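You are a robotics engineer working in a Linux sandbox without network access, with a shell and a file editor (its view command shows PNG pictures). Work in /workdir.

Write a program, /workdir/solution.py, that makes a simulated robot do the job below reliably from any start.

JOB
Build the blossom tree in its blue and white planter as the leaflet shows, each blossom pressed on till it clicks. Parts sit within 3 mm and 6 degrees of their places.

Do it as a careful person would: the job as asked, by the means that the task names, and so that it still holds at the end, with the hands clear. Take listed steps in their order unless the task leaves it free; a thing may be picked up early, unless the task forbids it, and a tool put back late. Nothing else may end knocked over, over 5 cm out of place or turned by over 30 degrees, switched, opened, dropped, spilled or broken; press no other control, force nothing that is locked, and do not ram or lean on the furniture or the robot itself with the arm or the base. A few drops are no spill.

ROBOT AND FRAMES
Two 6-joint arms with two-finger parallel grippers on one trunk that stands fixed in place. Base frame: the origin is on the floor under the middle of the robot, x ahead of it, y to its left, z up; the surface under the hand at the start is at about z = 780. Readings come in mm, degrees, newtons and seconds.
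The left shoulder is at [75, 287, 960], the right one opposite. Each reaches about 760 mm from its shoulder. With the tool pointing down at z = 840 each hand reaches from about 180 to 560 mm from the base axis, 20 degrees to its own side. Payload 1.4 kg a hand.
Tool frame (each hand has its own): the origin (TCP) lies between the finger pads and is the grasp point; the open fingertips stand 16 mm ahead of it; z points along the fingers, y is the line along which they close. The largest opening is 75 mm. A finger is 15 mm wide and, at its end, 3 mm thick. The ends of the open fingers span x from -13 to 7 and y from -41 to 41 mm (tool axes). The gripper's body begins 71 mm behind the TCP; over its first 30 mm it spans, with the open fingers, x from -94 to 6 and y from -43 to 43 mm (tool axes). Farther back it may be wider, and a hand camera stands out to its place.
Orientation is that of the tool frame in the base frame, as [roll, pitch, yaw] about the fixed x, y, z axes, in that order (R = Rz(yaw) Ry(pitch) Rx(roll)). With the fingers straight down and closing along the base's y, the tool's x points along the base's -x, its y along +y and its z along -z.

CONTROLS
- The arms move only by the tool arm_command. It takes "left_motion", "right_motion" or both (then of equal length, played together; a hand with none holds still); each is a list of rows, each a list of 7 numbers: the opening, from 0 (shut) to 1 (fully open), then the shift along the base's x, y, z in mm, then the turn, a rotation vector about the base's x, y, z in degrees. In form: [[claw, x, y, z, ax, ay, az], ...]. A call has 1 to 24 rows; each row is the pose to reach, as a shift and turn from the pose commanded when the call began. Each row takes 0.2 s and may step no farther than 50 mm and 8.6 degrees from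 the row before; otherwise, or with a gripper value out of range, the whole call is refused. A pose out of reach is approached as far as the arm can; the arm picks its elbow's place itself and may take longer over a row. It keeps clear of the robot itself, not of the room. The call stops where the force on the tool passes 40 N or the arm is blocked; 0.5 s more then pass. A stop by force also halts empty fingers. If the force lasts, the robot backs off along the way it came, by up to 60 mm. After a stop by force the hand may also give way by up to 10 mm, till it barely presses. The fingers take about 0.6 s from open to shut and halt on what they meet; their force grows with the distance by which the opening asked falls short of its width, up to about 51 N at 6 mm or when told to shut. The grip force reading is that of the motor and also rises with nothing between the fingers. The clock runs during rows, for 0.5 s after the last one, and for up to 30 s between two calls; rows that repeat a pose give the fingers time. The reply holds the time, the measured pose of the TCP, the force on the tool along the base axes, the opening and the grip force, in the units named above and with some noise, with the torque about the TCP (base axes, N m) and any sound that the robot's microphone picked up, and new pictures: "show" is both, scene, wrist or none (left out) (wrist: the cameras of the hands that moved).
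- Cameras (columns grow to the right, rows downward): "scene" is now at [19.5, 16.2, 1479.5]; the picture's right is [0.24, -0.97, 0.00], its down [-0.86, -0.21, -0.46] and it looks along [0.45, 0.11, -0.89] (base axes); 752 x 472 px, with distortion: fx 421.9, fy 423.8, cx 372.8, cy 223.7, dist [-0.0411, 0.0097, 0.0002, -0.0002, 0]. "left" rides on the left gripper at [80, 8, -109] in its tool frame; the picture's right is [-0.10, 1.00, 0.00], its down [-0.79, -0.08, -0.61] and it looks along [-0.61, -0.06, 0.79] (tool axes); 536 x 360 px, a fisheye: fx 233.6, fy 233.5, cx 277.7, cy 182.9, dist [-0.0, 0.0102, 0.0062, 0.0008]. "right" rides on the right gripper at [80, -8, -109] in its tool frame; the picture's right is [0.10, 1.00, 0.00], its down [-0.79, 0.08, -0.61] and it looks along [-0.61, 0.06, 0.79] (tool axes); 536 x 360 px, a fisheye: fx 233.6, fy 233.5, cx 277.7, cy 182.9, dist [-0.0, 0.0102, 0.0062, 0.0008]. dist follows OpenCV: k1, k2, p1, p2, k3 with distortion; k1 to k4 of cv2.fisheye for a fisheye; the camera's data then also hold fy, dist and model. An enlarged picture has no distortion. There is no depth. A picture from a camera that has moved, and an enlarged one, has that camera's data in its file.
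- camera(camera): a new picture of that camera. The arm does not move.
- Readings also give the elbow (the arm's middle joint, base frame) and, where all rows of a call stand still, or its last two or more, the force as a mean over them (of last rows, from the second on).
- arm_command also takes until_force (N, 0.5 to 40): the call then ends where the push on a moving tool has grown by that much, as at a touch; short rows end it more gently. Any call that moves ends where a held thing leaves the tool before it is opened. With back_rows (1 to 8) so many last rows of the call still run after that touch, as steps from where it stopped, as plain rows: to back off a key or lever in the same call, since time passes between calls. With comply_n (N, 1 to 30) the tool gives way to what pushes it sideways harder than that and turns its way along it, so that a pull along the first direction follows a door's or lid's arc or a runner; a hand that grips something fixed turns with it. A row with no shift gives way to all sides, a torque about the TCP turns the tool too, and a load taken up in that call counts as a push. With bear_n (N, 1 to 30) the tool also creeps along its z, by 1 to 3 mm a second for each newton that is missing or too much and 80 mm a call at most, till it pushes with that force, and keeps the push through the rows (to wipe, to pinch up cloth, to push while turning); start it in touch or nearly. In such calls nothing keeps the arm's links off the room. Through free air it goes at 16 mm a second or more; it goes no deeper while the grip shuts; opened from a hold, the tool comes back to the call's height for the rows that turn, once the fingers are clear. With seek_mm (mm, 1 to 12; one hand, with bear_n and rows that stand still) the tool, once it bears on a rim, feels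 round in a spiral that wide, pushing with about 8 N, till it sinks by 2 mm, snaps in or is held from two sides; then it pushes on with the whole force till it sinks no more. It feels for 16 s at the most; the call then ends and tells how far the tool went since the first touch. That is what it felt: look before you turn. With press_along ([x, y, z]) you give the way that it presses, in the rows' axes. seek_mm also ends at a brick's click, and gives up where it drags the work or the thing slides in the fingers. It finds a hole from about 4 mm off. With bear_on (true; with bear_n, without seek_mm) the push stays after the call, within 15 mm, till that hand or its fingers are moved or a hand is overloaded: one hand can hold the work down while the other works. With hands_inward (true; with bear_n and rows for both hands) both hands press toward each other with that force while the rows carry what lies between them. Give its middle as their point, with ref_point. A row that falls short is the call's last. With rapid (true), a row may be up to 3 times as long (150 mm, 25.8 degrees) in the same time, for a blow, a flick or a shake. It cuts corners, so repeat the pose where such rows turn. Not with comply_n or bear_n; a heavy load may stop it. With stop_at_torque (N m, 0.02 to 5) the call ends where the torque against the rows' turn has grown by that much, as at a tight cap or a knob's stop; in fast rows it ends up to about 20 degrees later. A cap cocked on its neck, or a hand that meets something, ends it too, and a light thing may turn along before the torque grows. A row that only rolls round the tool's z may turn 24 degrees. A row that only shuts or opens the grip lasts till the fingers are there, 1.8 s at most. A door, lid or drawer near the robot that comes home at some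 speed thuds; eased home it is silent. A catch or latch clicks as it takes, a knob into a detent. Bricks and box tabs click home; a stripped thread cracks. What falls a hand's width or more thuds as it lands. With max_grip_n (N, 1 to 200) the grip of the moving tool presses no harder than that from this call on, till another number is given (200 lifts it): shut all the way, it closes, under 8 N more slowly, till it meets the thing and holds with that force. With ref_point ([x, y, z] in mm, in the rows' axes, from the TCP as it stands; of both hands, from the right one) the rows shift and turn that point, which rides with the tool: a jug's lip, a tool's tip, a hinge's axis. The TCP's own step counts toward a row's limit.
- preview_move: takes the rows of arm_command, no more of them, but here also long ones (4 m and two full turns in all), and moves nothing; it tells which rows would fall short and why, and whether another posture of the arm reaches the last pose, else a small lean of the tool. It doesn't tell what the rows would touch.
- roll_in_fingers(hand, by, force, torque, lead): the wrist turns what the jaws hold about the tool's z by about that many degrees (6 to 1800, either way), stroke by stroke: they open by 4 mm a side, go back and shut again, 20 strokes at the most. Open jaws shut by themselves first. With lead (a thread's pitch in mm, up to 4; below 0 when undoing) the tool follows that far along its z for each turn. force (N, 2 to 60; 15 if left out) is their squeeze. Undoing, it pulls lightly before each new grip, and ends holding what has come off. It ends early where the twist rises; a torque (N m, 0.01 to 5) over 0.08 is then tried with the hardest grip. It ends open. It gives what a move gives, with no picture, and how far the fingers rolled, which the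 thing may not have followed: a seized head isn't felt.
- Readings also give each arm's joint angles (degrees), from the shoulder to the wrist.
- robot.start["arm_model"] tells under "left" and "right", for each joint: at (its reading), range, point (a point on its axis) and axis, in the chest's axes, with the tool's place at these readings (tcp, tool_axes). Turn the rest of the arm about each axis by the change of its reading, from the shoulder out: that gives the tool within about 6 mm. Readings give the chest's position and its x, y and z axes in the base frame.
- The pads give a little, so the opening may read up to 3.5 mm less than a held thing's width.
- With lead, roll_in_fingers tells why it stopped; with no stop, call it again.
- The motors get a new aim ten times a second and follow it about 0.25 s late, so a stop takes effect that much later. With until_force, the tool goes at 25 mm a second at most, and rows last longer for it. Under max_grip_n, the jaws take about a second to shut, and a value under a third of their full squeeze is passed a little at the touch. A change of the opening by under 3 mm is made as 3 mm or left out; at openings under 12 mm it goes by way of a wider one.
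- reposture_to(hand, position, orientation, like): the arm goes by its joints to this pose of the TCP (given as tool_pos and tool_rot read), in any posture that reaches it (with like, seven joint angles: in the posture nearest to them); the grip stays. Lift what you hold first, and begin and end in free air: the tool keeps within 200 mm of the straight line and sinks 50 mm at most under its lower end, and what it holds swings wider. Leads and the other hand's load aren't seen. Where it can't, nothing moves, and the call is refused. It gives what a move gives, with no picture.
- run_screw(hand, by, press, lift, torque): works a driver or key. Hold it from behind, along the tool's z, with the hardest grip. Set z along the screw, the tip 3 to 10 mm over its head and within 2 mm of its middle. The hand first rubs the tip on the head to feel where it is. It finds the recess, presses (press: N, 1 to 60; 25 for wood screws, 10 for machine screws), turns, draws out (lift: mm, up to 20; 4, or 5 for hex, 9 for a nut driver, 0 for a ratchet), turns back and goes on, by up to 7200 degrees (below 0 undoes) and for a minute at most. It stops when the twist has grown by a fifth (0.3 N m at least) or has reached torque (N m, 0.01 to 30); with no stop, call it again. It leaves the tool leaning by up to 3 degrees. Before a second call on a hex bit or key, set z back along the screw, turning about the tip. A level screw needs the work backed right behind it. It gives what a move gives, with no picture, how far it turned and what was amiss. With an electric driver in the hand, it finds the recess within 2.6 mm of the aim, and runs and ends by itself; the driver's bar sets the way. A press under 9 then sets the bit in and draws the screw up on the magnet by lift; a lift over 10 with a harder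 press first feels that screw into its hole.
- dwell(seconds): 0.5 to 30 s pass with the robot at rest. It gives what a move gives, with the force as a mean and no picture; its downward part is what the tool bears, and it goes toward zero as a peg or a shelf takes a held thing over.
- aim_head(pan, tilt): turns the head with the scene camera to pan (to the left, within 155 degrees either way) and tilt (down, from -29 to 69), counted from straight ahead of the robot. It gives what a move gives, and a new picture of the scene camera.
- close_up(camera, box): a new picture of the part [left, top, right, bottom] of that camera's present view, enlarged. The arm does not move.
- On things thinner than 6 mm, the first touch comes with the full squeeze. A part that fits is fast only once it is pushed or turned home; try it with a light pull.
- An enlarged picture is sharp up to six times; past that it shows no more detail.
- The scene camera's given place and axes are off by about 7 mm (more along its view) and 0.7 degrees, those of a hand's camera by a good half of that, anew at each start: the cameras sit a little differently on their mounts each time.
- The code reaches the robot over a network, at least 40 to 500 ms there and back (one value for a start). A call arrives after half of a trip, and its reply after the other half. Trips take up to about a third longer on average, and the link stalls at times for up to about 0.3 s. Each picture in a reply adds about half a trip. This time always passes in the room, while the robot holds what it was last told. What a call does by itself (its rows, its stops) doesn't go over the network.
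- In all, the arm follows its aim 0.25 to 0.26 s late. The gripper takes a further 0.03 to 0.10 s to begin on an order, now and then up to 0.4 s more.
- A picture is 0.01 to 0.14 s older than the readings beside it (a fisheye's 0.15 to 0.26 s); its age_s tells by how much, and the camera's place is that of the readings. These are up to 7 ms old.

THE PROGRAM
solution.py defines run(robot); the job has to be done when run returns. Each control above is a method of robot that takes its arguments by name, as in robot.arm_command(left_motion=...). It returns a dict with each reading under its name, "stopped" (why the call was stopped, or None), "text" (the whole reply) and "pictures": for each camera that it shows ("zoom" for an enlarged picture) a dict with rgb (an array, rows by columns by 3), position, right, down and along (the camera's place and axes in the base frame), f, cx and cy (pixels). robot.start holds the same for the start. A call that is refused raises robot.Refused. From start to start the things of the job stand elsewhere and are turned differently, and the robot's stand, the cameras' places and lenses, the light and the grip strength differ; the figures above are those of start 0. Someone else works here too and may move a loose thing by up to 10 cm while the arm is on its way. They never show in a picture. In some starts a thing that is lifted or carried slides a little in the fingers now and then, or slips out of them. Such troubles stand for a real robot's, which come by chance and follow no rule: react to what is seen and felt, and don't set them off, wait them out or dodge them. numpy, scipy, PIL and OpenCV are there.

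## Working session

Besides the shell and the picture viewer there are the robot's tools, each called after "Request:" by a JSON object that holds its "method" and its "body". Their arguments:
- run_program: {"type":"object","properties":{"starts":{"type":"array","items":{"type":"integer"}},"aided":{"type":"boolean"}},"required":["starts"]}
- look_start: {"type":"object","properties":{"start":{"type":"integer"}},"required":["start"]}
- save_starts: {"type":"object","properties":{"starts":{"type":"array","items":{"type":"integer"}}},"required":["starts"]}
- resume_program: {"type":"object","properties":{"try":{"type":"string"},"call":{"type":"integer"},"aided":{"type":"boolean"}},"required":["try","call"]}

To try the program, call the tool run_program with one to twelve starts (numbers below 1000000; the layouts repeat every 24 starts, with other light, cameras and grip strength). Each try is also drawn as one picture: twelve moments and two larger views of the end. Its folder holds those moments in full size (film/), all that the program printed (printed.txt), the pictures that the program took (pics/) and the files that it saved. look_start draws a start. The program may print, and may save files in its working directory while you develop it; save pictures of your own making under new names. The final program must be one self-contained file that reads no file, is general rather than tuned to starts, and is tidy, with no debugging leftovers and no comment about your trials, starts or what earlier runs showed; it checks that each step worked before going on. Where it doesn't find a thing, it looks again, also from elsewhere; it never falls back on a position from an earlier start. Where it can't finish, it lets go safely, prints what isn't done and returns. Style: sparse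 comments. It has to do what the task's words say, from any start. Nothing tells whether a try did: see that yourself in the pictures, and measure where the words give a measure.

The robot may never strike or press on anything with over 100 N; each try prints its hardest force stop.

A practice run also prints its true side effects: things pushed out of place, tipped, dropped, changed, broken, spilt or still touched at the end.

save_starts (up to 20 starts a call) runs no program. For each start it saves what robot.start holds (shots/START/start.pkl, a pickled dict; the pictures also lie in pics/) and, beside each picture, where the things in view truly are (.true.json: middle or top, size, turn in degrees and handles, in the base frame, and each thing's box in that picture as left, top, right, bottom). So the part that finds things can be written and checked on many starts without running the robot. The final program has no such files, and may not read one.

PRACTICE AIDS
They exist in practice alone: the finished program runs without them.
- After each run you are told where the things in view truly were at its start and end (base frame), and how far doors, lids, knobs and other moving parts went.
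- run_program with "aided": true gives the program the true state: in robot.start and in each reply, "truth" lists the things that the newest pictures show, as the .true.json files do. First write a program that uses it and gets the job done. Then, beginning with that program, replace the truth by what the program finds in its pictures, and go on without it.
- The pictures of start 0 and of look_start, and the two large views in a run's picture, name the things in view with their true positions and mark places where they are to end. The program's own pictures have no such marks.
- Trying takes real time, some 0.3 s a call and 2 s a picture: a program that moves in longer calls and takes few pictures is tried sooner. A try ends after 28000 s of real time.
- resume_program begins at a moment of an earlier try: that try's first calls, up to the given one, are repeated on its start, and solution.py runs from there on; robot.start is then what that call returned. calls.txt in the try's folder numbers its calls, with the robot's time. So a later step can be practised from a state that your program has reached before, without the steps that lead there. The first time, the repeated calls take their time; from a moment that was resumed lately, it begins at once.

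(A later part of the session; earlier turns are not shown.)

```bash
cd /workdir/dev; cat src/a_geom.py src/b_parts.py
```

```text
"""Builds the blossom tree: plate, trunk, envelope, two branches and six blossoms.

Every part has a model. Their poses and the errors of the arms and cameras are kept in one belief that is fitted
to the pictures, and each move is planned from that belief. Lengths are in mm, angles in degrees.
"""
import contextlib
import functools
import itertools

import cv2
import numpy as np
from scipy.spatial import ConvexHull
from scipy.spatial.transform import Rotation

TABLE = 780.0
X, Y, UP = np.eye(3)


# ---------------------------------------------------------------- geometry

def vec(*values):
    return np.array(values, float)


def norm(v):
    return np.linalg.norm(v, axis=-1)


def dot(u, v):
    return (u * v).sum(-1)


def unit(v):
    return v / np.maximum(norm(v), 1e-12)[..., None]


def turn(rotvec):
    rotvec = np.asarray(rotvec, float)
    matrices = Rotation.from_rotvec(np.radians(rotvec).reshape(-1, 3)).as_matrix()
    return matrices.reshape(rotvec.shape + (3,))


def turn_of(R):
    return np.degrees(Rotation.from_matrix(R.reshape(-1, 3, 3)).as_rotvec()).reshape(R.shape[:-1])


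def about(axis, angle):
    return turn(np.asarray(angle, float)[..., None] * axis)


def angle_about(axis, u, v):
    return np.degrees(np.arctan2(dot(axis, np.cross(u, v)), dot(u, v) - dot(u, axis) * dot(v, axis)))


def rotate(R, v):
    return (R @ v[..., None])[..., 0]


def frame(R=np.eye(3), p=(0, 0, 0)):
    p = np.asarray(p, float)
    T = np.zeros(np.broadcast_shapes(R.shape[:-2], p.shape[:-1]) + (4, 4))
    T[..., :3, :3], T[..., :3, 3], T[..., 3, 3] = R, p, 1
    return T


def shift(x, y, z):
    return frame(p=(x, y, z))


def spin(angle):
    return frame(about(UP, angle))


def inv(T):
    back = np.swapaxes(T[..., :3, :3], -1, -2)
    return frame(back, -rotate(back, T[..., :3, 3]))


def apply(T, points):
    return np.asarray(points, float) @ np.swapaxes(T[..., :3, :3], -1, -2) + (T[..., None, :3, 3] if T.ndim > 2 else T[:3, 3])


def moved(T, by):
    return frame(T[..., :3, :3], T[..., :3, 3] + by)


def gap(A, B):
    """The shift and the turn, in base axes, that take pose B to pose A."""
    turned = turn_of(A[..., :3, :3] @ np.swapaxes(B[..., :3, :3], -1, -2))
    return np.concatenate([A[..., :3, 3] - B[..., :3, 3], turned], -1)


def yaw_of(T):
    return np.degrees(np.arctan2(T[..., 1, 0], T[..., 0, 0]))


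def tilt_of(T):
    return np.degrees(np.arccos(np.clip(T[..., 2, 2], -1, 1)))


def wrap(angle):
    return (angle + 180) % 360 - 180


def ramp(x, low, high):
    return np.clip((x - low) / (high - low), 0, 1)


def square_to(axis):
    return unit(np.cross(axis, Y if abs(axis[1]) < 0.95 else X))


def box(low, high):
    return np.array([[x, y, z] for x in (low[0], high[0]) for y in (low[1], high[1])
                     for z in (low[2], high[2])], float)


def ring(centre, radius, axis=UP, sides=12):
    return centre + radius * about(axis, np.arange(sides) * 360 / sides) @ square_to(axis)


def lathe(x, y, profile, sides=12):
    return np.vstack([ring(vec(x, y, z), r, sides=sides) for z, r in profile])


def egg(radii):
    levels = np.radians([-75, -45, -20, 0, 20, 45, 75])
    return lathe(0, 0, zip(np.sin(levels), np.cos(levels)), 14) * radii


def limb(*nodes):
    """Convex pieces of a tube through nodes (x, y, z, radius)."""
    nodes = np.asarray(nodes, float)
    along = unit(np.diff(nodes[:, :3], axis=0))
    axes = unit(np.vstack([along[:1], along[1:] + along[:-1], along[-1:]]))
    rings = [ring(node[:3], node[3], axis) for node, axis in zip(nodes, axes)]
    return [np.vstack(pair) for pair in zip(rings, rings[1:])]


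class Shape:
    """A union of convex pieces, given as lists by colour; plain pieces hide and block but are not looked for."""

    def __init__(self, grain=5.0, accuracy=0.2, margin=0.0, **pieces):
        self.accuracy, self.margin = accuracy, margin
        self.colours = np.array([colour for colour, group in pieces.items() for _ in group])
        pieces = [piece for group in pieces.values() for piece in group]
        self.points = np.vstack(pieces)
        self.first = np.cumsum([0] + [len(p) for p in pieces])
        self.low, self.high = self.points.min(0), self.points.max(0)
        self.middle, self.radius = (self.low + self.high) / 2, norm(self.high - self.low) / 2
        self.centres = np.array([(p.min(0) + p.max(0)) / 2 for p in pieces])
        self.radii = np.array([norm(p - c).max() for p, c in zip(pieces, self.centres)])
        hulls = [ConvexHull(p) for p in pieces]
        faces = [np.unique(hull.equations.round(5), axis=0) for hull in hulls]
        most = max(map(len, faces))
        self.planes = np.array([f[np.arange(most) % len(f)] for f in faces])
        skin = [self.points]
        for hull, radius in zip(hulls, self.radii):
            n = int(2 * radius / grain) + 1
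            mix = np.array([(i, j, n - i - j) for i in range(n + 1) for j in range(n + 1 - i)]) / n
            skin.append((mix @ hull.points[hull.simplices]).reshape(-1, 3))
        skin = np.vstack(skin)
        skin = skin[np.argsort(-norm(skin - self.middle))]
        self.skin = skin[np.unique(np.floor(skin / grain), axis=0, return_index=True)[1]]

    def hits(self, origin, directions):
        """Distance along each ray to each piece; inf where it misses or is as near as a camera's own housing."""
        to = self.centres - origin
        ahead = directions @ to.T
        ray, piece = np.nonzero(dot(to, to) - ahead ** 2 < self.radii ** 2)
        planes = self.planes[piece]
        slope = np.einsum('ijk,ik->ij', planes[..., :3], directions[ray])
        t = -(planes[..., :3] @ origin + planes[..., 3]) / np.where(np.abs(slope) < 1e-9, 1e-9, slope)
        enter = np.where(slope < 0, t, -np.inf).max(1)
        leave = np.where(slope >= 0, t, np.inf).min(1)
        out = np.full(ahead.shape, np.inf)
        met = (enter < leave) & (enter > 35)
        out[ray[met], piece[met]] = enter[met]
        return out

    def distance(self, points, far):
        """The least distance from the points to the shape, at most far and negative inside."""
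        points = points[((points > self.low - far) & (points < self.high + far)).all(1)]
        for centre, radius, planes in zip(self.centres, self.radii, self.planes):
            near = points[norm(points - centre) < radius + max(far, 0)]
            if len(near):
                far = min(far, (near @ planes[:, :3].T + planes[:, 3]).max(1).min())
        return far


# ---------------------------------------------------------------- models of the parts and of the gripper

def twig_ends(pins):
    return [lathe(x, y, [(z - 7.1, 3.0), (z - 3.0, 5.2), (z, 5.2)]) for x, y, z in pins]


def pin_pieces(pins):
    return [lathe(x, y, [(z, 2.0), (z + 5.2, 2.0), (z + 6.7, 1.6), (z + 7.7, 0.7)]) for x, y, z in pins]


def socket_piece(x, y, z):
    return np.vstack([box((-7.6, -7.6, -16.6), (7.6, 7.6, 0)), box((-5, -5, -23.7), (5, 5, -16.6))]) + (x, y, z)


def branch_shape(main, twig, pins):
    stub = lathe(0, 0, [(0, 7.6), (16.5, 6.9)])
    return Shape(brown=[stub] + limb(*main) + limb(*twig) + twig_ends(pins), gold=pin_pieces(pins),
                 plain=[box((-4, -4, -BRANCH_PEG), (4, 4, 0))])


def finger_shape(side):
    sections = [(16, -1.9, 3.4, 0.2, 2.1, 0.5, 0.4, 1, 1), (13, -6.1, 7, 0, 3.6, 1.1, 1.4, 1.9, 2),
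                (0, -18.3, 6.3, 0.1, 6, 3, 1.4, 3.4, 4.6), (-18, -35.1, 6.1, 1.3, 11.6, 3.7, 1.9, 4.1, 8.6),
                (-40, -58.4, 5.1, 2.4, 21.8, 5.8, 1.7, 8, 18.2), (-62, -61, 6.1, 3.2, 29.1, 5, 3.1, 20, 23.6)]
    rings = [np.array([[x0, y0, z], [x1, y0, z], [x0 + c0, y1, z], [x1 - c1, y1, z], [x0, y0 + e0, z], [x1, y0 + e1, z]])
             for z, x0, x1, y0, y1, c0, c1, e0, e1 in sections]
    pieces = [np.vstack(pair) * (1, side, 1) for pair in zip(rings, rings[1:])]
    return Shape(5.0, 0.6, black=pieces[:-1], plain=[pieces[-1], box((-96, 4, -66), (-55, 35, -41)) * (1, side, 1)])


SOIL, RIM, MOSS = 46.0, 52.0, 8.0
TRUNK_PEG, BRANCH_PEG, PIN = 28.0, 15.5, 7.7
RACK_TOP, BOARD_TOP = 38.0, 8.0
HOLE, SLOT, STONE = vec(-25, 0, 0), vec(42, -27, 0), vec(14.8, 9.4, 0)
SOCKETS = [vec(-46, 0, 55.5), vec(64, 0, 83.8)]
TRUNK_PINS = [vec(-18, 0, 122.2), vec(28, 0, 140.2)]
LONG_PINS = [vec(-72, 0, 36), vec(-26, -20, 48)]
SHORT_PINS = [vec(48.2, 3.8, 34), vec(8.2, -32.2, 33.8)]
STEM = [(0.7, 0, 10, 12.6), (-2.9, 0, 28.2, 11.5), (7.4, 0, 53.7, 9.7), (20, 0, 80.6, 7.7), (19.1, 0, 108, 5.9),
        (28.2, 0, 134.7, 3.9)]
TRUNK_ARMS = [[(-4.8, 0, 22.2, 7.9), (-27.1, 0, 26.4, 6.7), (-46.1, 0, 33.1, 5.5)],
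              [(8.9, 0, 52, 6.9), (37.1, 0, 54.4, 6.3), (64.5, 0, 61.3, 5.5)]]
TRUNK_TWIG = [(21.6, 0, 93.5, 5.1), (-3.9, 0, 103.3, 3.8), (-18, 0, 116.5, 3)]
LONG_LIMB = [(3.8, 0, 11.4, 6.1), (-22.1, 0, 24.1, 5.2), (-48.9, 3.8, 22.3, 4.3), (-72.1, -0.3, 30.2, 3.5)]
SHORT_LIMB = [(-4.1, -0.5, 11.5, 6.3), (24.6, 4, 21.2, 4.7), (48.3, 3.8, 28.1, 3.5)]
LONG_TWIG = [(-21.8, 1.4, 23.2, 5.3), (-24.2, -12, 31, 3.5), (-26, -20.1, 42.3, 3)]
SHORT_TWIG = [(2.5, 0.1, 13.4, 4.4), (6.2, -17.9, 18.7, 3.8), (8.3, -32.3, 27.7, 3)]

PLANTER = Shape(
    8.0,
    blue=[box((*low, RIM - 4.8), (*high, RIM)) for low, high in (
        ((-77, -52), (77, -42.6)), ((-77, 42.6), (77, 52)), ((-77, -52), (-67.3, 52)), ((67.3, -52), (77, 52)))],
    plain=[box((-75, -50, 0), (75, 50, SOIL - 1))])
PLATE = Shape(
    8.0,
    green=[box((*low, 0), (*high, MOSS)) for low, high in (
        ((-66, -41), (-33.5, 41)), ((-16.5, -22.8), (66, 41)), ((-66, 8.5), (66, 41)), ((-66, -41), (26.3, -8.5)),
        ((-66, -41), (66, -31.2)), ((57.7, -41), (66, 41)), ((-66, -22.8), (66, -8.5)))],
    grey=[lathe(*STONE[:2], [(MOSS, 12.5), (20, 13.2), (31, 12.6), (37, 10), (41, 4)])])
TRUNK = Shape(
    brown=[lathe(0, 0, [(0, 18.1), (13.3, 13.1)])] + limb(*STEM) + limb(*TRUNK_TWIG) + limb(*TRUNK_ARMS[0]) + limb(*TRUNK_ARMS[1])
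    + [socket_piece(*at) for at in SOCKETS] + twig_ends(TRUNK_PINS),
    gold=pin_pieces(TRUNK_PINS), plain=[box((-7, -7, -TRUNK_PEG), (7, 7, 0))])
ENVELOPE = Shape(red=[box((-14, -2.5, 0), (14, 2.5, 56))])
LONG = branch_shape(LONG_LIMB, LONG_TWIG, LONG_PINS)
SHORT = branch_shape(SHORT_LIMB, SHORT_TWIG, SHORT_PINS)
BLOSSOM = Shape(
    4.0,
    yellow=list(apply(spin(72 * np.arange(5)) @ frame(about(Y, -7.7), (9.25, 0, 15.5)), egg((7.37, 6.95, 3.84)))),
    orange=[egg((4.05, 4.05, 3.2)) + (0, 0, 17.6)], green=[lathe(0, 0, [(0, 5.64), (14, 7.37)])])
RACK = Shape(50.0, plain=[box((-130, -100, 0), (130, 100, 8)), box((-52, 33, 0), (127, 77, RACK_TOP)),
                          box((-57, -67, 0), (62, -23, RACK_TOP)), box((80, 41, 0), (120, 69, 48))])
STAND = Shape(100.0, margin=6.0,
              white=[np.vstack([box((-210, -97, 0), (210, -92, 3)), box((-210, 42, 262), (210, 47, 265))])],
              plain=[np.vstack([box((-210, -92, 0), (210, -84, 1)), box((-210, 45, 260), (210, 53, 262))]),
                     np.vstack([box((-170, -92, 0), (170, 97, 1)), box((-170, 45, 260), (170, 97, 262))]),
                     box((-210, -92, 0), (210, 97, 5))])
# The dark patches on the leaflet's left half: from and to along its width, from and to along its height.
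PRINT = [(-204, 7, 278, 298), (-204, -193, 247, 270), (-131, -91, 247, 270), (-197, -109, 170, 218), (-91, -20, 195, 226),
         (-202, -188, 116, 141), (-100, -86, 116, 141), (-172, -108, 18, 56), (-72, -10, 18, 56), (-160, -140, 56, 90)]
BOARD_PATCH = Shape(40.0, plain=[box((-45, -45, 0), (45, 45, BOARD_TOP - 2))])
BACKDROP = Shape(300.0, plain=[box((0, -900, 0), (400, 900, 72))])

DEPTH = {PLATE: RIM - SOIL, TRUNK: TRUNK_PEG, ENVELOPE: 16.0, LONG: BRANCH_PEG, SHORT: BRANCH_PEG, BLOSSOM: PIN}

# A seated part's play: sideways, up and down, in lean and in yaw.
PLAY = {PLATE: (0.8, 0.4, 0.3, 0.8), TRUNK: (0.5, 0.4, 1.5, 1.5), ENVELOPE: (0.7, 0.6, 3, 1.5), LONG: (0.5, 0.5, 2.5, 2),
        SHORT: (0.5, 0.5, 2.5, 2), BLOSSOM: (0.2, 0.3, 0.7, 3)}

FINGERS = [finger_shape(1), finger_shape(-1)]
PALM = Shape(8.0, plain=[box((-94, -46, -90), (7, 46, -61)), lathe(-44, 0, [(-200, 30), (-88, 30)]),
                          box((-94, -20, -114), (-60, 20, -85)), box((70, -21, -131), (98, 21, -101))]
             + limb((-20, 0, -120, 10), (80, 0, -117, 12)))
```

```bash
cd /workdir/dev; cat src/c_vision.py src/d_arm.py
```

```text
# ---------------------------------------------------------------- pictures

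class Body:
    """Something posed relative to a parent. With a slot in the belief, that pose is uncertain."""

    def __init__(self, local=np.eye(4), parent=None, shape=None, name=''):
        self.local, self.parent, self.shape, self.name = local, parent, shape, name
        self.slot = self.rest = None

    @property
    def pose(self):
        return self.local if self.parent is None else self.parent.pose @ self.local

    @property
    def middle(self):
        return apply(self.pose, self.shape.middle)

    @property
    def root(self):
        """The lowest part of the stack that this one is built on."""
        return self if self.parent is None or self.parent.shape is None else self.parent.root

    def rides_on(self, other):
        return self is other or (self.parent is not None and self.parent.rides_on(other))

    def twists(self, point):
        """Shift of the point (mm) and turn (radians), in base axes, for each error term."""
        pose = self.pose
        axes = np.radians(pose[:3, :3].T)
        return np.block([[pose[:3, :3], np.cross(axes, point - pose[:3, 3]).T], [np.zeros((3, 3)), axes.T]])

    def correct(self, error):
        self.local = self.local @ frame(turn(error[3:]), error[:3])


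def camera_pose(picture):
    axes = np.array([picture['right'], picture['down'], picture['along']], float).T
    return frame(turn(turn_of(axes)), picture['position'])


class View(Body):
    """A picture that rides on a camera; its axes are right, down and along."""

    def __init__(self, picture, camera, camera_as_read):
        super().__init__(inv(camera_as_read) @ camera_pose(picture), camera)
        self.rgb = np.asarray(picture['rgb'], np.float32)
        self.f = vec(picture['f'], picture.get('fy', picture['f']))
        self.centre = vec(picture['cx'], picture['cy'])
        self.fisheye = picture.get('model') == 'fisheye'
        self.dist = picture.get('dist')
        self.size = vec(self.rgb.shape[1], self.rgb.shape[0])

    def stretch(self, xy):
        k, r2 = self.dist, np.minimum(dot(xy, xy), 3)[..., None]
        if self.fisheye:
            return 1 + r2 * (k[0] + r2 * (k[1] + r2 * (k[2] + r2 * k[3])))
        return 1 if k is None else 1 + r2 * (k[0] + r2 * (k[1] + r2 * k[4]))

    def pixels(self, local):
        if self.fisheye:
            xy = unit(local[..., :2]) * np.arctan2(norm(local[..., :2]), local[..., 2])[..., None]
        else:
            xy = local[..., :2] / np.maximum(local[..., 2:], 1.0)
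        return xy * self.stretch(xy) * self.f + self.centre

    def project(self, points):
        return self.pixels(apply(inv(self.pose), points))

    def slopes(self, points):
        """Change of each point's pixel for a mm along each base axis."""
        points = np.asarray(points)[..., None, :]
        return (self.project(points + 0.1 * np.eye(3)) - self.project(points)) * 10

    def scale(self, point):
        """Pixels per mm at the point."""
        return self.f[0] / norm(point - self.pose[:3, 3])

    def rays(self, uv):
        seen = xy = (np.asarray(uv, float) - self.centre) / self.f
        for _ in range(0 if self.dist is None else 6):
            xy = seen / self.stretch(xy)
        r = norm(xy)[..., None]
        local = np.concatenate([unit(xy) * np.sin(r), np.cos(r)] if self.fisheye else [xy, np.ones_like(r)], -1)
        return unit(local) @ self.pose[:3, :3].T

    def on_level(self, uv, z):
        rays, eye = self.rays(uv), self.pose[:3, 3]
        return eye + rays * (z - eye[2]) / np.minimum(rays[..., 2:], -1e-3)

    def inside(self, uv, margin=0):
        return ((uv >= margin) & (uv <= self.size - 1 - margin)).all(-1)

    def sample(self, uv):
        uv = uv.astype(np.float32)
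        return cv2.remap(self.rgb, uv[..., 0], uv[..., 1], cv2.INTER_LINEAR, borderMode=cv2.BORDER_REPLICATE)


def unhidden(eye, points, scene):
    """Which of the points nothing of the scene hides from the eye."""
    free = np.ones(len(points), bool)
    for other in scene:
        back = inv(other.pose)
        t = other.shape.hits(apply(back, eye), unit(points - eye) @ back[:3, :3].T)
        free &= t.min(1) > norm(points - eye) - 1.5
    return free


def share_seen(eye, points, scene):
    return unhidden(eye, points, scene).sum() / max(len(points), 1)


def likeness(rgb, colour):
    """How much each pixel looks like the colour, from 0 to 1."""
    r, g, b = (rgb[..., i] + 3 for i in range(3))
    rg, gb = (r - g) / (r + g), (g - b) / (g + b)
    if colour == 'blue':
        return ramp((b - r) / (b + r), 0.08, 0.22) * ramp(-gb, 0.03, 0.10)
    if colour == 'green':
        return ramp(-rg, 0.04, 0.13) * ramp(gb, 0.10, 0.22)
    if colour == 'red':
        glare = ramp(rg, 0.12, 0.18) * ramp(np.abs(gb), 0.09, 0.05) * ramp(r, 150, 185)
        return np.maximum(ramp(rg, 0.28, 0.42), glare)
    if colour == 'yellow':
        return ramp(gb, 0.42, 0.58) * ramp(rg, -0.03, 0.02) * ramp(rg, 0.34, 0.26)
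    if colour == 'orange':
        return ramp(rg, 0.22, 0.32) * ramp(gb, 0.2, 0.35)
    if colour == 'gold':
        return ramp(gb, 0.30, 0.48) * ramp(rg, -0.03, 0.03)
    if colour == 'brown':
        return ramp(rg - gb, -0.09, -0.02) * ramp(rg, 0.04, 0.09) * ramp(rg, 0.36, 0.28) * ramp(g, 125, 90)
    if colour == 'black':
        return ramp(g, 125, 85) * ramp(np.abs(rg), 0.17, 0.11) * ramp(np.abs(gb), 0.24, 0.16)
    if colour == 'white':
        return ramp(b, 50, 150) * ramp(np.abs(rg), 0.13, 0.08) * ramp(np.abs(gb), 0.18, 0.11)
    return ramp(np.abs(rg), 0.11, 0.06) * ramp(np.abs(gb), 0.19, 0.12)


def outline(view, thing, scene, spacing=6):
    """The thing's visible colour borders: points in its frame, pixels, outward normals and colours."""
    shape = thing.shape
    local = apply(inv(view.pose) @ thing.pose, shape.points)
    flat = view.pixels(local)
    found = [np.zeros((0, 4))]
    for i, colour in enumerate(shape.colours):
        span = slice(shape.first[i], shape.first[i + 1])
        if colour == 'plain' or local[span, 2].min() < 15:
            continue
        a = cv2.convexHull((local[span, :2] / local[span, 2:]).astype(np.float32), returnPoints=False)[:, 0] + span.start
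        b = np.roll(a, -1)
        ends = np.r_[0, np.cumsum(norm(flat[b] - flat[a]))]
        at = np.arange(spacing / 2, ends[-1], max(spacing, ends[-1] / 150))
        side = np.searchsorted(ends, at) - 1
        found.append(np.c_[a[side], b[side], (at - ends[side]) / np.diff(ends)[side], np.full(len(at), i)])
    found = np.vstack(found)
    a, b, piece = found[:, [0, 1, 3]].T.astype(int)
    part = found[:, 2:3]
    point = local[a] * (1 - part) + local[b] * part
    uv = view.pixels(point)
    normal = unit(view.pixels(point + 0.1 * unit(local[b] - local[a])) - uv) @ np.array([[0, -1], [1, 0]])
    colours = shape.colours[piece]
    keep = np.nonzero(view.inside(uv, 4))[0]
    rays, eye = view.rays(uv + 1.5 * normal), view.pose[:3, 3]
    for other in [thing] + [o for o in scene if o is not thing]:
        back = inv(other.pose)
        t = other.shape.hits(apply(back, eye), rays[keep] @ back[:3, :3].T)
        alike = (colours[keep][:, None] == other.shape.colours) | (other is thing and 'black' in colours)
        keep = keep[~((t < norm(point[keep])[:, None] - 1.5) | (alike & np.isfinite(t))).any(1)]
    own = shape.points[a] * (1 - part) + shape.points[b] * part
    return own[keep], uv[keep], normal[keep], colours[keep]


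class Edges:
    """Candidate picture edges across the outline of one thing in one view, within reach (mm) of it."""

    def __init__(self, view, thing, scene, reach):
        self.view, self.thing = view, thing
        self.scale = view.scale(thing.middle)
        self.points, self.uv, self.normal, colours = outline(view, thing, scene, np.clip(2 * self.scale, 3, 6))
        self.count = len(self.uv)
        if not self.count:
            return
        reach = int(np.clip(reach * self.scale, 3, 30))
        t = np.arange(-reach - 4, reach + 5)
        line = self.uv[:, None] + t[:, None] * self.normal[:, None]
        side = self.normal[:, None, ::-1] * [1.5, -1.5]
        rgb = (view.sample(line - side) + view.sample(line) + view.sample(line + side)) / 3
        like = np.zeros(rgb.shape[:2], np.float32)
        for colour in set(colours):
            like[colours == colour] = likeness(rgb[colours == colour], colour)
        step = norm(rgb[:, 2:] - rgb[:, :-2])
        before, here, after = step[:, 2:-4], step[:, 3:-3], step[:, 4:-2]
        inner = (like[:, :-8] + like[:, 1:-7] + like[:, 2:-6]) / 3
        outer = (like[:, 6:-2] + like[:, 7:-1] + like[:, 8:]) / 3
        peak = (here >= before) & (here > after)
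        self.score = peak * ramp(here, 4, 30) ** 0.5 * np.clip(inner - outer + 0.25 * inner * ramp(here, 25, 70), 0, 1)
        self.offset = t[4:-4] + np.clip((after - before) / np.maximum(2 * (2 * here - before - after), 1e-6), -0.5, 0.5)

    def match(self, width):
        """Pixels from each outline point to its best edge within about width (mm), and that edge's weight."""
        now = dot(self.view.project(apply(self.thing.pose, self.points)) - self.uv, self.normal)
        miss = self.offset - now[:, None]
        weight = self.score / (1 + (miss / max(1.0, width * self.scale)) ** 2) ** 2
        best = weight.argmax(1)[:, None]
        return np.take_along_axis(miss, best, 1)[:, 0], np.take_along_axis(weight, best, 1)[:, 0]

    def support(self):
        """The share of the outline that the picture bears out."""
        return float(np.mean(self.match(0.7)[1] > 0.15))

    def evidence(self, width):
        """Information matrix and vector for the thing's twist about its middle, capped by the model's accuracy."""
        miss, weight = self.match(width)
        points = apply(self.thing.pose, self.points)
        slope = rotate(self.view.slopes(points), self.normal)
        rows = np.c_[slope, np.cross(points - self.thing.middle, slope)]
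        weighted = rows.T * weight / max(0.6, width * self.scale / 2) ** 2
        floor = np.diag(np.repeat([1, 1 / self.thing.shape.radius], 3) * self.thing.shape.accuracy) ** 2
        cap = np.linalg.inv(np.eye(6) + weighted @ rows @ floor)
        return cap @ weighted @ rows, cap @ weighted @ miss


def find_shift(view, things, scene, reach, maps=None):
    """The picture shift, up to reach pixels, that best lays the things' outlines on their colours, and its score."""
    step = max(1, int(round(min(reach / 24, 1.2 * view.scale(things[0].middle)))))
    n = int(reach / step) + 1
    maps = {} if maps is None else maps
    total, count = np.zeros((2 * n + 1, 2 * n + 1), np.float32), 0
    for thing in things:
        _, uv, normal, colours = outline(view, thing, scene, max(3, 3 * step))
        for colour in set(colours):
            if (colour, step, n) not in maps:
                small = cv2.resize(view.rgb, None, fx=1 / step, fy=1 / step, interpolation=cv2.INTER_AREA)
                like = cv2.GaussianBlur(likeness(small, colour), (0, 0), 1.0)
                maps[colour, step, n] = cv2.copyMakeBorder(like, *[n + 4] * 4, cv2.BORDER_REPLICATE)
            for sign in (1, -1):
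                at = (uv[colours == colour] + 0.5) / step - 0.5 - sign * 1.5 * normal[colours == colour]
                for u, v in np.round(at).astype(int) + 4:
                    total += sign * maps[colour, step, n][v:v + 2 * n + 1, u:u + 2 * n + 1]
        count += len(uv)
    v, u = np.mgrid[-n:n + 1, -n:n + 1]
    total = total / max(count, 10) * (1 - 0.15 * (u ** 2 + v ** 2) / n ** 2)
    best = np.unravel_index(total.argmax(), total.shape)
    return vec(u[best], v[best]) * step, float(total[best])


# ---------------------------------------------------------------- arm geometry

JOINTS = [0, 1, 3, 4, 5, 6]


class Arm:
    """Kinematics of one arm. Postures and poses may come in stacks."""

    def __init__(self, start, side):
        model = start['arm_model'][side]
        chest = frame(np.array(start['chest axes'], float).T, start['chest position'])
        self.at = np.array(model['at'])[JOINTS]
        self.low, self.high = np.array(model['range'])[JOINTS].T
        self.points = apply(chest, np.array(model['point'])[JOINTS])
        self.axes = unit(np.array(model['axis'])[JOINTS] @ chest[:3, :3].T)
        self.home = frame(turn(turn_of(chest[:3, :3] @ np.array(model['tool_axes']).T)), apply(chest, model['tcp']))
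        self.wrist = self.points[5] + self.axes[5] * dot(self.points[4] - self.points[5], self.axes[5])

    def links(self, q):
        """How each link has moved from the model's posture."""
        R = about(self.axes, q - self.at)
        T = frame(R, self.points - rotate(R, self.points))
        for i in range(1, 6):
            T[..., i, :, :] = T[..., i - 1, :, :] @ T[..., i, :, :]
        return T

    def tool(self, q):
        return self.links(q)[..., 5, :, :] @ self.home

    def pivots(self, q):
        T = self.links(q)
        return rotate(T[..., :3, :3], self.points) + T[..., :3, 3]

    def twists(self, q, point):
        """Shift of the point (mm) and turn (radians) for a degree of each joint."""
        axes = np.radians(rotate(self.links(q)[:, :3, :3], self.axes))
        return np.vstack([np.cross(axes, point - self.pivots(q)).T, axes.T])

    def outreach(self, q):
        """The wrist's distance from the first axis; near it the arm may turn over."""
        return norm((self.pivots(q)[..., 4, :] - self.points[0])[..., :2])

    def wrist_at(self, pose):
        motion = pose @ inv(self.home)
        return rotate(motion[..., :3, :3], self.wrist) + motion[..., :3, 3]

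    def solve(self, pose):
        """The elbow-up posture for a tool pose; nan where it is too far."""
        p, a, wrist = self.points, self.axes, self.wrist
        side, target = a[1], self.wrist_at(pose) - p[0]
        swing = angle_about(a[0], wrist - p[0], target)
        back = about(a[0], -swing)
        R = back @ pose[..., :3, :3] @ self.home[:3, :3].T
        pointing = R @ a[5]
        lean = np.degrees(np.arcsin(np.clip(pointing @ side, -1, 1)) - np.arcsin(a[5] @ side))
        lean = lean * np.sign(np.cross(a[4], a[5]) @ side)
        pitch = angle_about(side, about(a[4], lean) @ a[5], pointing)
        roll = angle_about(a[5], side, about(a[4], -lean) @ about(side, -pitch) @ R @ side)
        reach = rotate(back, target) + p[0] - about(side, pitch) @ (wrist - p[3]) - p[1]
        upper, fore = p[2] - p[1], p[3] - p[2]
        cosine = (norm(reach) ** 2 - upper @ upper - fore @ fore) / (2 * norm(upper) * norm(fore))
        elbow = np.degrees(np.arccos(np.clip(cosine, -1, 1))) - angle_about(side, upper, fore)
        shoulder = angle_about(side, upper + about(side, elbow) @ fore, reach)
        q = wrap(self.at + np.stack([swing, shoulder, elbow, pitch - shoulder - elbow, lean, roll], -1))
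        return np.where(np.abs(cosine)[..., None] < 1, q, np.nan)

    def room(self, q):
        """Degrees left to the nearest joint limit; the elbow counts as at its limit when nearly straight."""
        low = np.maximum(self.low, [-180, -180, 16, -180, 15, -180])
        high = np.minimum(self.high, [180, 180, 180, 180, 165, 180])
        return np.nan_to_num(np.minimum(q - low, high - q), nan=-99).min(-1)
```

```bash
cd /workdir/dev; cat src/e_belief.py src/h_find.py
```

```text
# ---------------------------------------------------------------- the belief

class Tool(Body):
    """A hand's true tool frame: the read posture plus each joint's fixed offset and its changing slack."""

    SLACK = 0.35

    def __init__(self, arm):
        super().__init__()
        self.arm, self.read, self.errors = arm, arm.at, np.zeros(12)

    @property
    def offset(self):
        return self.errors[:6] + self.errors[6:]

    def twists(self, point):
        return np.tile(self.arm.twists(self.read + self.offset, point), 2)

    def correct(self, error):
        self.errors = self.errors + error
        self.local = self.arm.tool(self.read + self.offset)


class Belief:
    """A Kalman filter over the poses of bodies. Spreads are in mm and degrees."""

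    def __init__(self):
        self.bodies, self.cov = [], np.zeros((0, 0))

    def add(self, body, spread):
        """Takes the body in, or forgets what was known of it."""
        if body.slot is None:
            body.slot = slice(len(self.cov), len(self.cov) + len(spread))
            self.cov = np.pad(self.cov, (0, len(spread)))
            self.bodies.append(body)
        self.cov[body.slot], self.cov[:, body.slot], body.rest = 0, 0, None
        self.loosen(body, spread)
        return body

    def loosen(self, body, spread):
        """Allows for a chance move of the body; one that rests in a seat stays within the seat's play."""
        noise = np.diag(np.asarray(spread, float))
        if body.rest is not None:
            play = np.repeat(PLAY[body.shape], (2, 1, 2, 1))
            noise = np.diag(np.minimum(spread, play))
            keep = np.sqrt(1 - np.square(noise.diagonal() / play))
            self.fade(body, keep)
            body.correct((1 - keep) * gap(inv(body.local) @ body.rest, np.eye(4)))
        elif not isinstance(body, Tool):
            noise = np.kron(np.eye(2), body.pose[:3, :3].T) @ noise
        self.cov[body.slot, body.slot] += noise @ noise.T

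    def fade(self, body, keep):
        self.cov[body.slot] *= keep[:, None]
        self.cov[:, body.slot] *= keep

    def drive(self, tool, posture):
        """Moves a tool to a new reading; a joint's slack is forgotten as that joint travels."""
        travel = np.abs(posture - tool.read)
        keep = np.r_[np.ones(6), np.exp(-travel / 25 - 0.12 * ramp(travel, 0.05, 1.0))]
        self.fade(tool, keep)
        self.loosen(tool, tool.SLACK * np.sqrt(1 - keep ** 2))
        tool.read = posture
        tool.correct(tool.errors * (keep - 1))

    def sensitivity(self, body, point):
        out = np.zeros((6, len(self.cov)))
        while body is not None:
            if body.slot is not None:
                out[:, body.slot] = body.twists(point)
            body = body.parent
        return out

    def between(self, body, other, point):
        return self.sensitivity(body, point) - self.sensitivity(other, point)

    def doubt(self, body, other, point):
        """Covariance of the point on the body as seen from the other body."""
        rows = self.between(body, other, point)[:3]
        return rows @ self.cov @ rows.T

    def attach(self, body, parent):
        """Lets the body ride on another parent from now on."""
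        pose, change = body.pose, np.eye(len(self.cov))
        change[body.slot] = np.linalg.solve(body.twists(pose[:3, 3]), self.between(body, parent, pose[:3, 3]))
        self.cov = change @ self.cov @ change.T
        body.parent, body.local, body.rest = parent, pose if parent is None else inv(parent.pose) @ pose, None

    def correct(self, error):
        for body in self.bodies:
            body.correct(error[body.slot])

    def observe(self, rows, miss, spread):
        gain = self.cov @ rows.T @ np.linalg.inv(rows @ self.cov @ rows.T + np.diag(np.square(spread)))
        self.cov = self.cov - gain @ rows @ self.cov
        self.correct(gain @ miss)

    def assume(self, body, other, pose, spread):
        """Takes as known that the body has about this pose in the other's frame, within spreads along its axes."""
        base = np.eye(4) if other is None else other.pose
        local = np.kron(np.diag([1, np.degrees(1)]), base[:3, :3].T)
        rows = local @ self.between(body, other, body.pose[:3, 3])
        self.observe(rows, gap(pose, inv(base) @ body.pose), spread)

    def save(self):
        return self.cov.copy(), [dict(vars(body)) for body in self.bodies]

    def restore(self, saved):
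        self.cov = saved[0].copy()
        for body, state in zip(self.bodies, saved[1]):
            vars(body).update(state)

    def align(self, view, group, scene):
        """Brings a doubtful group of things near its place in the picture."""
        point = np.mean([thing.middle for thing in group], 0)
        rows = view.slopes(point).T @ self.between(group[0], view, point)[:3]
        doubt, scale = np.sqrt(np.linalg.eigvalsh(rows @ self.cov @ rows.T)[-1]), view.scale(point)
        if doubt > 1.2 * scale:
            miss, score = find_shift(view, group, scene, min(3.5 * doubt, 45 * scale))
            if score > 0.2:
                self.observe(rows, miss, [max(1.5 * scale, 1.5)] * 2)

    def refine(self, pairs, scene):
        total, cov = np.zeros(len(self.cov)), self.cov
        for reach, width in ((6, 3), (3.5, 1.5), (2, 0.7), (1.5, 0.4)):
            edges = [e for e in (Edges(view, thing, scene, reach) for view, thing in pairs) if e.count >= 8]
            for _ in range(3):
                matrix, vector = np.zeros_like(cov), np.zeros_like(total)
                for e in edges:
                    rows = self.between(e.thing, e.view, e.thing.middle)
                    a, b = e.evidence(width)
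                    matrix += rows.T @ a @ rows
                    vector += rows.T @ b
                cov = np.linalg.solve(np.eye(len(cov)) + self.cov @ matrix, self.cov)
                step = cov @ (vector + matrix @ total) - total
                self.correct(step)
                total += step
        self.cov = (cov + cov.T) / 2
        return {(e.view, e.thing): e.support() for e in edges}

    def fit(self, views, things, scene):
        """Fits the belief to the pictures. Gives each visible thing's best support; poor fits change nothing."""
        pairs = [(view, thing) for view in views for thing in things if len(outline(view, thing, scene)[0]) >= 6]
        saved, result = self.save(), {thing: 0.0 for _, thing in pairs}
        while pairs:
            for view, root in dict.fromkeys((view, thing.root) for view, thing in pairs):
                self.align(view, [t for v, t in pairs if v is view and t.root is root], scene)
            support = self.refine(pairs, scene)
            pairs = [pair for pair in support if support[pair] >= POOR]
            if len(pairs) == len(support):
                for view, thing in pairs:
                    result[thing] = max(result[thing], support[view, thing])
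                break
            self.restore(saved)
        return result


# ---------------------------------------------------------------- finding things

GOOD = 0.62
LOOKOUTS = [(10, 60), (40, 57), (-25, 57), (5, 69)]
ON_RACK = {TRUNK: (-20, 55), ENVELOPE: (100, 55), LONG: (-30, -45), SHORT: (35, -45)}
BLOB_AREA = {PLANTER: (1200, 14000), PLATE: (1500, 16000), TRUNK: (500, 7000), ENVELOPE: (200, 2200),
             LONG: (150, 2200), SHORT: (150, 2000), BLOSSOM: (90, 3000)}


def bottom(shape, pose):
    return apply(pose, shape.points)[:, 2].min()


@functools.cache
def ways_to_lie(shape):
    """Poses in which the part rests on a level at z = 0, other than upright; the firmest come first."""
    if shape is PLANTER:
        return []
    if shape is BLOSSOM:
        turns = [about(Y, -55), about(Y, 180)]
    else:
        volumes = [ConvexHull(piece).volume for piece in np.split(shape.points, shape.first[1:-1])]
        points = shape.points - np.average(shape.centres, 0, volumes)
        down = np.unique(ConvexHull(points).equations[:, :3].round(4), axis=0)
        height = (points @ down.T).max(0)
        firm = np.array([(points @ unit(ring(d, 0.3, d)).T).max(0).min() for d in down]) - height
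        lowest = height <= np.where(down @ down.T > 0.95, height, np.inf).min(1)
        down = [down[i] for i in np.argsort(-firm) if lowest[i] and firm[i] > 0.25 and down[i, 2] > -0.9]
        turns = [about(unit(np.cross(d, -UP)), np.degrees(np.arccos(-d[2]))) for d in down[:4]]
    return [frame(R, -bottom(shape, frame(R)) * UP) for R in turns]


def cocked(local):
    """Poses of a blossom that has tipped on the end of its pin."""
    return [frame(about(axis, 22) @ local[:3, :3], local[:3, 3] + 3 * UP) for axis in ring(0, 1, sides=6)]


def tipped(local, lean):
    """The pose of the envelope when it leans so far against a side of its slot."""
    return local @ frame(about(X, lean), 7 * UP) @ shift(0, 0, abs(lean) / 22 - 7)


def leans(part):
    return part.shape is ENVELOPE and part.parent is not None and tilt_of(part.local) > 5.5


def cover(view, bodies):
    mask = np.zeros(view.rgb.shape[:2], np.uint8)
    for body in bodies:
        local = apply(inv(view.pose) @ body.pose, body.shape.points)
        for piece in np.split(local, body.shape.first[1:-1]):
            if piece[:, 2].min() > 15:
                cv2.fillConvexPoly(mask, cv2.convexHull(view.pixels(piece).round().astype(np.int32)), 1)
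    return cv2.dilate(mask, np.ones((5, 5), np.uint8)) > 0


def best_fit(view, thing, pose, scene, reach, maps):
    """Slides the thing on its level, up to reach mm from the pose, to where it suits the picture best."""
    trial = Body(pose, shape=thing.shape)
    middle = trial.middle
    miss, score = find_shift(view, [trial], scene, reach * view.scale(middle), maps)
    return score, moved(pose, view.on_level(view.project(middle) + miss, middle[2]) - middle)


class Finder:
    def __init__(self, rig):
        self.rig, self.belief = rig, rig.belief

    def spots(self, view, thing):
        """Rays' points on the work area with the thing's colour that no known thing explains."""
        shape, rig = thing.shape, self.rig
        colour = shape.colours[0]
        known = [t for t in rig.scene if not t.rides_on(thing) and (t.shape.colours[0] in (colour, 'white', 'black') or not t.name)]
        mask = ((likeness(view.rgb, colour) > 0.4) & ~cover(view, known)).astype(np.uint8)
        count, labels = cv2.connectedComponents(cv2.dilate(mask, np.ones((3, 3), np.uint8)))
        found = []
        for label in range(1, count):
            uv = np.argwhere((labels == label) & (mask > 0))[:, ::-1]
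            point = view.on_level(uv.mean(0), TABLE + (70 if shape is TRUNK else 20))
            area, (least, most) = len(uv) / view.scale(point) ** 2, BLOB_AREA[shape]
            if least < area < most and 130 < point[0] < 720 and abs(point[1]) < 620:
                found.append(point)
        return found

    def guesses(self, view, thing, point, rests, step):
        """Scores and poses of the thing near the point, the best few for each way to rest, best first."""
        shape, maps, found = thing.shape, {}, []
        scene = [body for hand in self.rig.hands for body in hand.bodies]
        for rest in rests:
            fits = []
            for yaw in np.arange(0, 72 if shape is BLOSSOM and abs(rest[2, 2]) > 0.9 else 360, step):
                pose = spin(yaw) @ rest
                middle = apply(pose, shape.middle)
                pose = moved(pose, view.on_level(view.project(point), middle[2]) - middle)
                fits.append(best_fit(view, thing, pose, scene, 12 + 0.4 * shape.radius, maps))
            found += sorted(fits, key=lambda item: -item[0])[:3]
        return sorted(found, key=lambda item: -item[0])

    def settle(self, thing, pose):
        """Puts the thing into the belief afresh, resting at about this pose."""
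        upright = tilt_of(pose) < 1
        height = 0.3 if upright and thing.shape in (PLANTER, PLATE, RACK) else 4
        lean = 0.3 if upright and thing.shape in (PLANTER, PLATE, RACK, BLOSSOM) else 2 if upright else 10
        thing.parent, thing.local = None, pose
        self.belief.add(thing, [12, 12, height, lean, lean, 8])

    def identify(self, view, thing, point, rests):
        """Fits the thing to the picture near the point, in a pose that neither floats nor sinks."""
        saved, trials = self.belief.save(), []
        guesses = self.guesses(view, thing, point, rests, 12)
        others = [body for body in self.rig.scene if not body.rides_on(thing)]
        for score, pose in guesses:
            if score > max(0.2, (0.8 if trials else 0.5) * guesses[0][0]) and len(trials) < 4:
                self.settle(thing, pose)
                support = self.belief.fit([view], [thing], self.rig.scene).get(thing, 0)
                seen = share_seen(view.pose[:3, 3], apply(thing.pose, thing.shape.skin[::5]), others)
                if support >= GOOD and seen > 0.33 and abs(bottom(thing.shape, thing.pose) - bottom(thing.shape, pose)) < 10:
                    merit = support + find_shift(view, [thing], self.rig.scene, 1)[1] + 0.07 * (tilt_of(pose) < 1)
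                    trials.append((merit, self.belief.save()))
                    say('ident', thing.middle, round(tilt_of(thing.pose)), round(score, 2), round(merit, 2), round(seen, 2))
                self.belief.restore(saved)
        if trials:
            self.belief.restore(max(trials, key=lambda trial: trial[0])[1])
        return bool(trials)

    def orient(self, view, thing):
        """Tells the like ends of the planter, or of a fallen envelope, apart by its dark hole or flap."""
        if thing.shape is PLANTER:
            mark, flip, contrast = HOLE + SOIL * UP + box((-3, -3, 0), (3, 3, 0)), spin(180), 0.9
        elif thing.shape is ENVELOPE and tilt_of(thing.pose) > 45:
            mark, flip, contrast = box((-5, 0, 47), (5, 0, 52)), frame(about(Y, 180), 56 * UP), 1
        else:
            return True
        light = [view.sample(view.project(apply(pose, mark))[None]).max(-1).mean() for pose in (thing.pose, thing.pose @ flip)]
        if light[1] < light[0]:
            self.settle(thing, thing.pose @ flip)
            self.belief.fit([view], [thing], self.rig.scene)
        say('orient', np.array(light))
        return min(light) <= contrast * max(light)

    def level_under(self, view, point, thing):
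        """The height of the planter or rack where the ray through the point meets one, else that of the table."""
        eye, level = view.pose[:3, 3], TABLE
        for other in self.rig.things:
            if other.shape in (PLANTER, PLATE, RACK) and not other.rides_on(thing):
                back = inv(other.pose)
                t = other.shape.hits(apply(back, eye), unit(point - eye)[None] @ back[:3, :3].T).min()
                level = max(level, eye[2] + t * unit(point - eye)[2])
        return level

    def locate(self, thing, camera, whole):
        """Looks for a thing in a camera's whole picture, enlarging each likely spot."""
        rig, shape, spots = self.rig, thing.shape, []
        if shape is STAND:
            return self.locate_stand(thing, whole)
        if thing.slot is None:
            self.belief.add(thing, [1] * 6)
        for point in self.spots(whole, thing):
            rests = [shift(0, 0, TABLE + RACK_TOP)] if shape in ON_RACK else []
            for level in {TABLE, self.level_under(whole, point, thing)} if thing in rig.things else [TABLE]:
                lying = ways_to_lie(shape) + [frame(about(Y, 90), 14 * UP)] * (shape is ENVELOPE)
                lying = [moved(rest, (level + 2) * UP) for rest in lying if shape is not PLATE or thing in rig.things]
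                rests += lying + [shift(0, 0, level + BOARD_TOP / 2 * (shape is BLOSSOM))] * (shape not in ON_RACK)
            score = self.guesses(whole, thing, point, rests, 24)[0][0]
            spots.append((score - (thing in rig.things) * norm(point - thing.middle) / 1500, point, rests))
        for _, point, rests in sorted(spots, key=lambda spot: -spot[0])[:4]:
            view = rig.zoom(camera, point, 1.2 * shape.radius + 25)
            if view and self.identify(view, thing, point, rests) and self.orient(view, thing):
                if thing not in rig.things:
                    rig.things.append(thing)
                return True
        return False

    def track(self, root, camera):
        """Follows the planter or the rack, with all that is on it, to where it was moved. Gives each part's support."""
        rig, start, maps, found = self.rig, root.local, {}, []
        group = [thing for thing in rig.things if thing.rides_on(root) and thing.shape is not RACK]
        view = group and rig.zoom(camera, root.middle, root.shape.radius + 110)
        if not view:
            return {}
        for yaw in range(-30, 31, 6):
            root.local = start @ spin(yaw)
            middle = np.mean([thing.middle for thing in group], 0)
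            miss, score = find_shift(view, group, rig.scene, 125 * view.scale(middle), maps)
            found.append((score, moved(root.local, view.on_level(view.project(middle) + miss, middle[2]) - middle)))
        root.local = start
        saved = self.belief.save()
        self.settle(root, max(found, key=lambda item: item[0])[1])
        support = rig.look([camera], np.mean([thing.middle for thing in group], 0), root.shape.radius + 30, group)
        best = max(support.values(), default=0)
        if best < GOOD:
            self.belief.restore(saved)
            return dict.fromkeys(group, 0)
        return support | {root: best}

    def recognise(self, thing, seats, camera):
        """Looks whether the thing sits in one of the seats."""
        rig, saved, trials = self.rig, self.belief.save(), []
        for place in {tuple(seat.pose[:3, 3].round()) for seat in seats}:
            view = rig.zoom(camera, vec(*place) + thing.shape.middle * UP, thing.shape.radius + 40)
            for seat in [seat for seat in seats if view and norm(seat.pose[:3, 3] - place) < 1]:
                self.seat(thing, seat)
                support = self.belief.fit([view], [t for t in rig.things if t.rides_on(thing.root)], rig.scene)
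                trials.append((support.get(thing, 0), self.belief.save()))
                self.belief.restore(saved)
        support, state = max(trials, key=lambda trial: trial[0], default=(0, saved))
        self.belief.restore(state if support >= GOOD else saved)
        return support >= GOOD

    def plumb(self, envelope, seat):
        """Looks whether the envelope stands upright in its slot or leans against one of its sides. Gives its support."""
        rig, saved = self.rig, self.belief.save()
        view, trials = rig.zoom(rig.head, envelope.middle, 85), [(0, 0, saved)]
        for lean in (0, -9, 9) if view else ():
            envelope.local = guess = tipped(seat.local, lean)
            self.belief.add(envelope, [0.7, 0.7, 0.5, 1.5, 1.5, 1.5])
            support = self.belief.fit([view], [t for t in rig.things if t.rides_on(seat.parent)], rig.scene).get(envelope, 0)
            if support >= GOOD:
                trials.append((support - abs(gap(envelope.local, guess)[3]) / 15 - abs(lean) / 90, support, self.belief.save()))
            say('PLUMB', lean, round(support, 2), gap(envelope.local, seat.local))
            self.belief.restore(saved)
        _, support, state = max(trials, key=lambda trial: trial[0])
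        self.belief.restore(state)
        return support

    def seat(self, thing, seat):
        thing.parent, thing.local = seat.parent, seat.local
        self.belief.add(thing, [1, 1, 2, 3, 3, 3])

    def locate_stand(self, stand, view):
        """The leaflet's stand, from the print on its sheet."""
        u, w = np.mgrid[-207:0:7, 5:297:7].reshape(2, -1)
        ink = np.any([(a < u) & (u < b) & (c < w) & (w < d) for a, b, c, d in PRINT], 0)
        grey = view.rgb.min(-1) + 5
        dark = cv2.GaussianBlur(1 - grey / cv2.morphologyEx(grey, cv2.MORPH_CLOSE, np.ones((35, 35))), (0, 0), 2)
        free = ~cover(view, [body for hand in self.rig.hands for body in hand.bodies])

        def likeness_at(pose):
            uv = view.project(apply(pose, np.c_[u, 0.468 * w - 97, 0.892 * w])).round().astype(int)
            seen = view.inside(uv)
            seen[seen] = free[uv[seen, 1], uv[seen, 0]]
            if seen.mean() < 0.3:
                return 0
            a, b = ink[seen] - ink[seen].mean(), dark[uv[seen, 1], uv[seen, 0]]
            return np.mean(a * b) / (a.std() * b.std() + 0.005) * seen.mean() ** 0.25

        pose = max((frame(about(UP, yaw), (x, y, TABLE)) for yaw in range(-102, -77, 6)
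                    for x in range(250, 600, 12) for y in range(-700, -370, 12)), key=likeness_at)
        for step in (6, 4, 2, 2):
            pose = max((pose @ shift(x - 150, y, 0) @ spin(yaw / 2) @ shift(150, 0, 0)
                        for x, y, yaw in itertools.product((-step, 0, step), repeat=3)), key=likeness_at)
        stand.local, found = pose, likeness_at(pose) > 0.48
        self.rig.things += [stand] * int(found)
        say('STAND', round(likeness_at(pose), 2))
        return found
```

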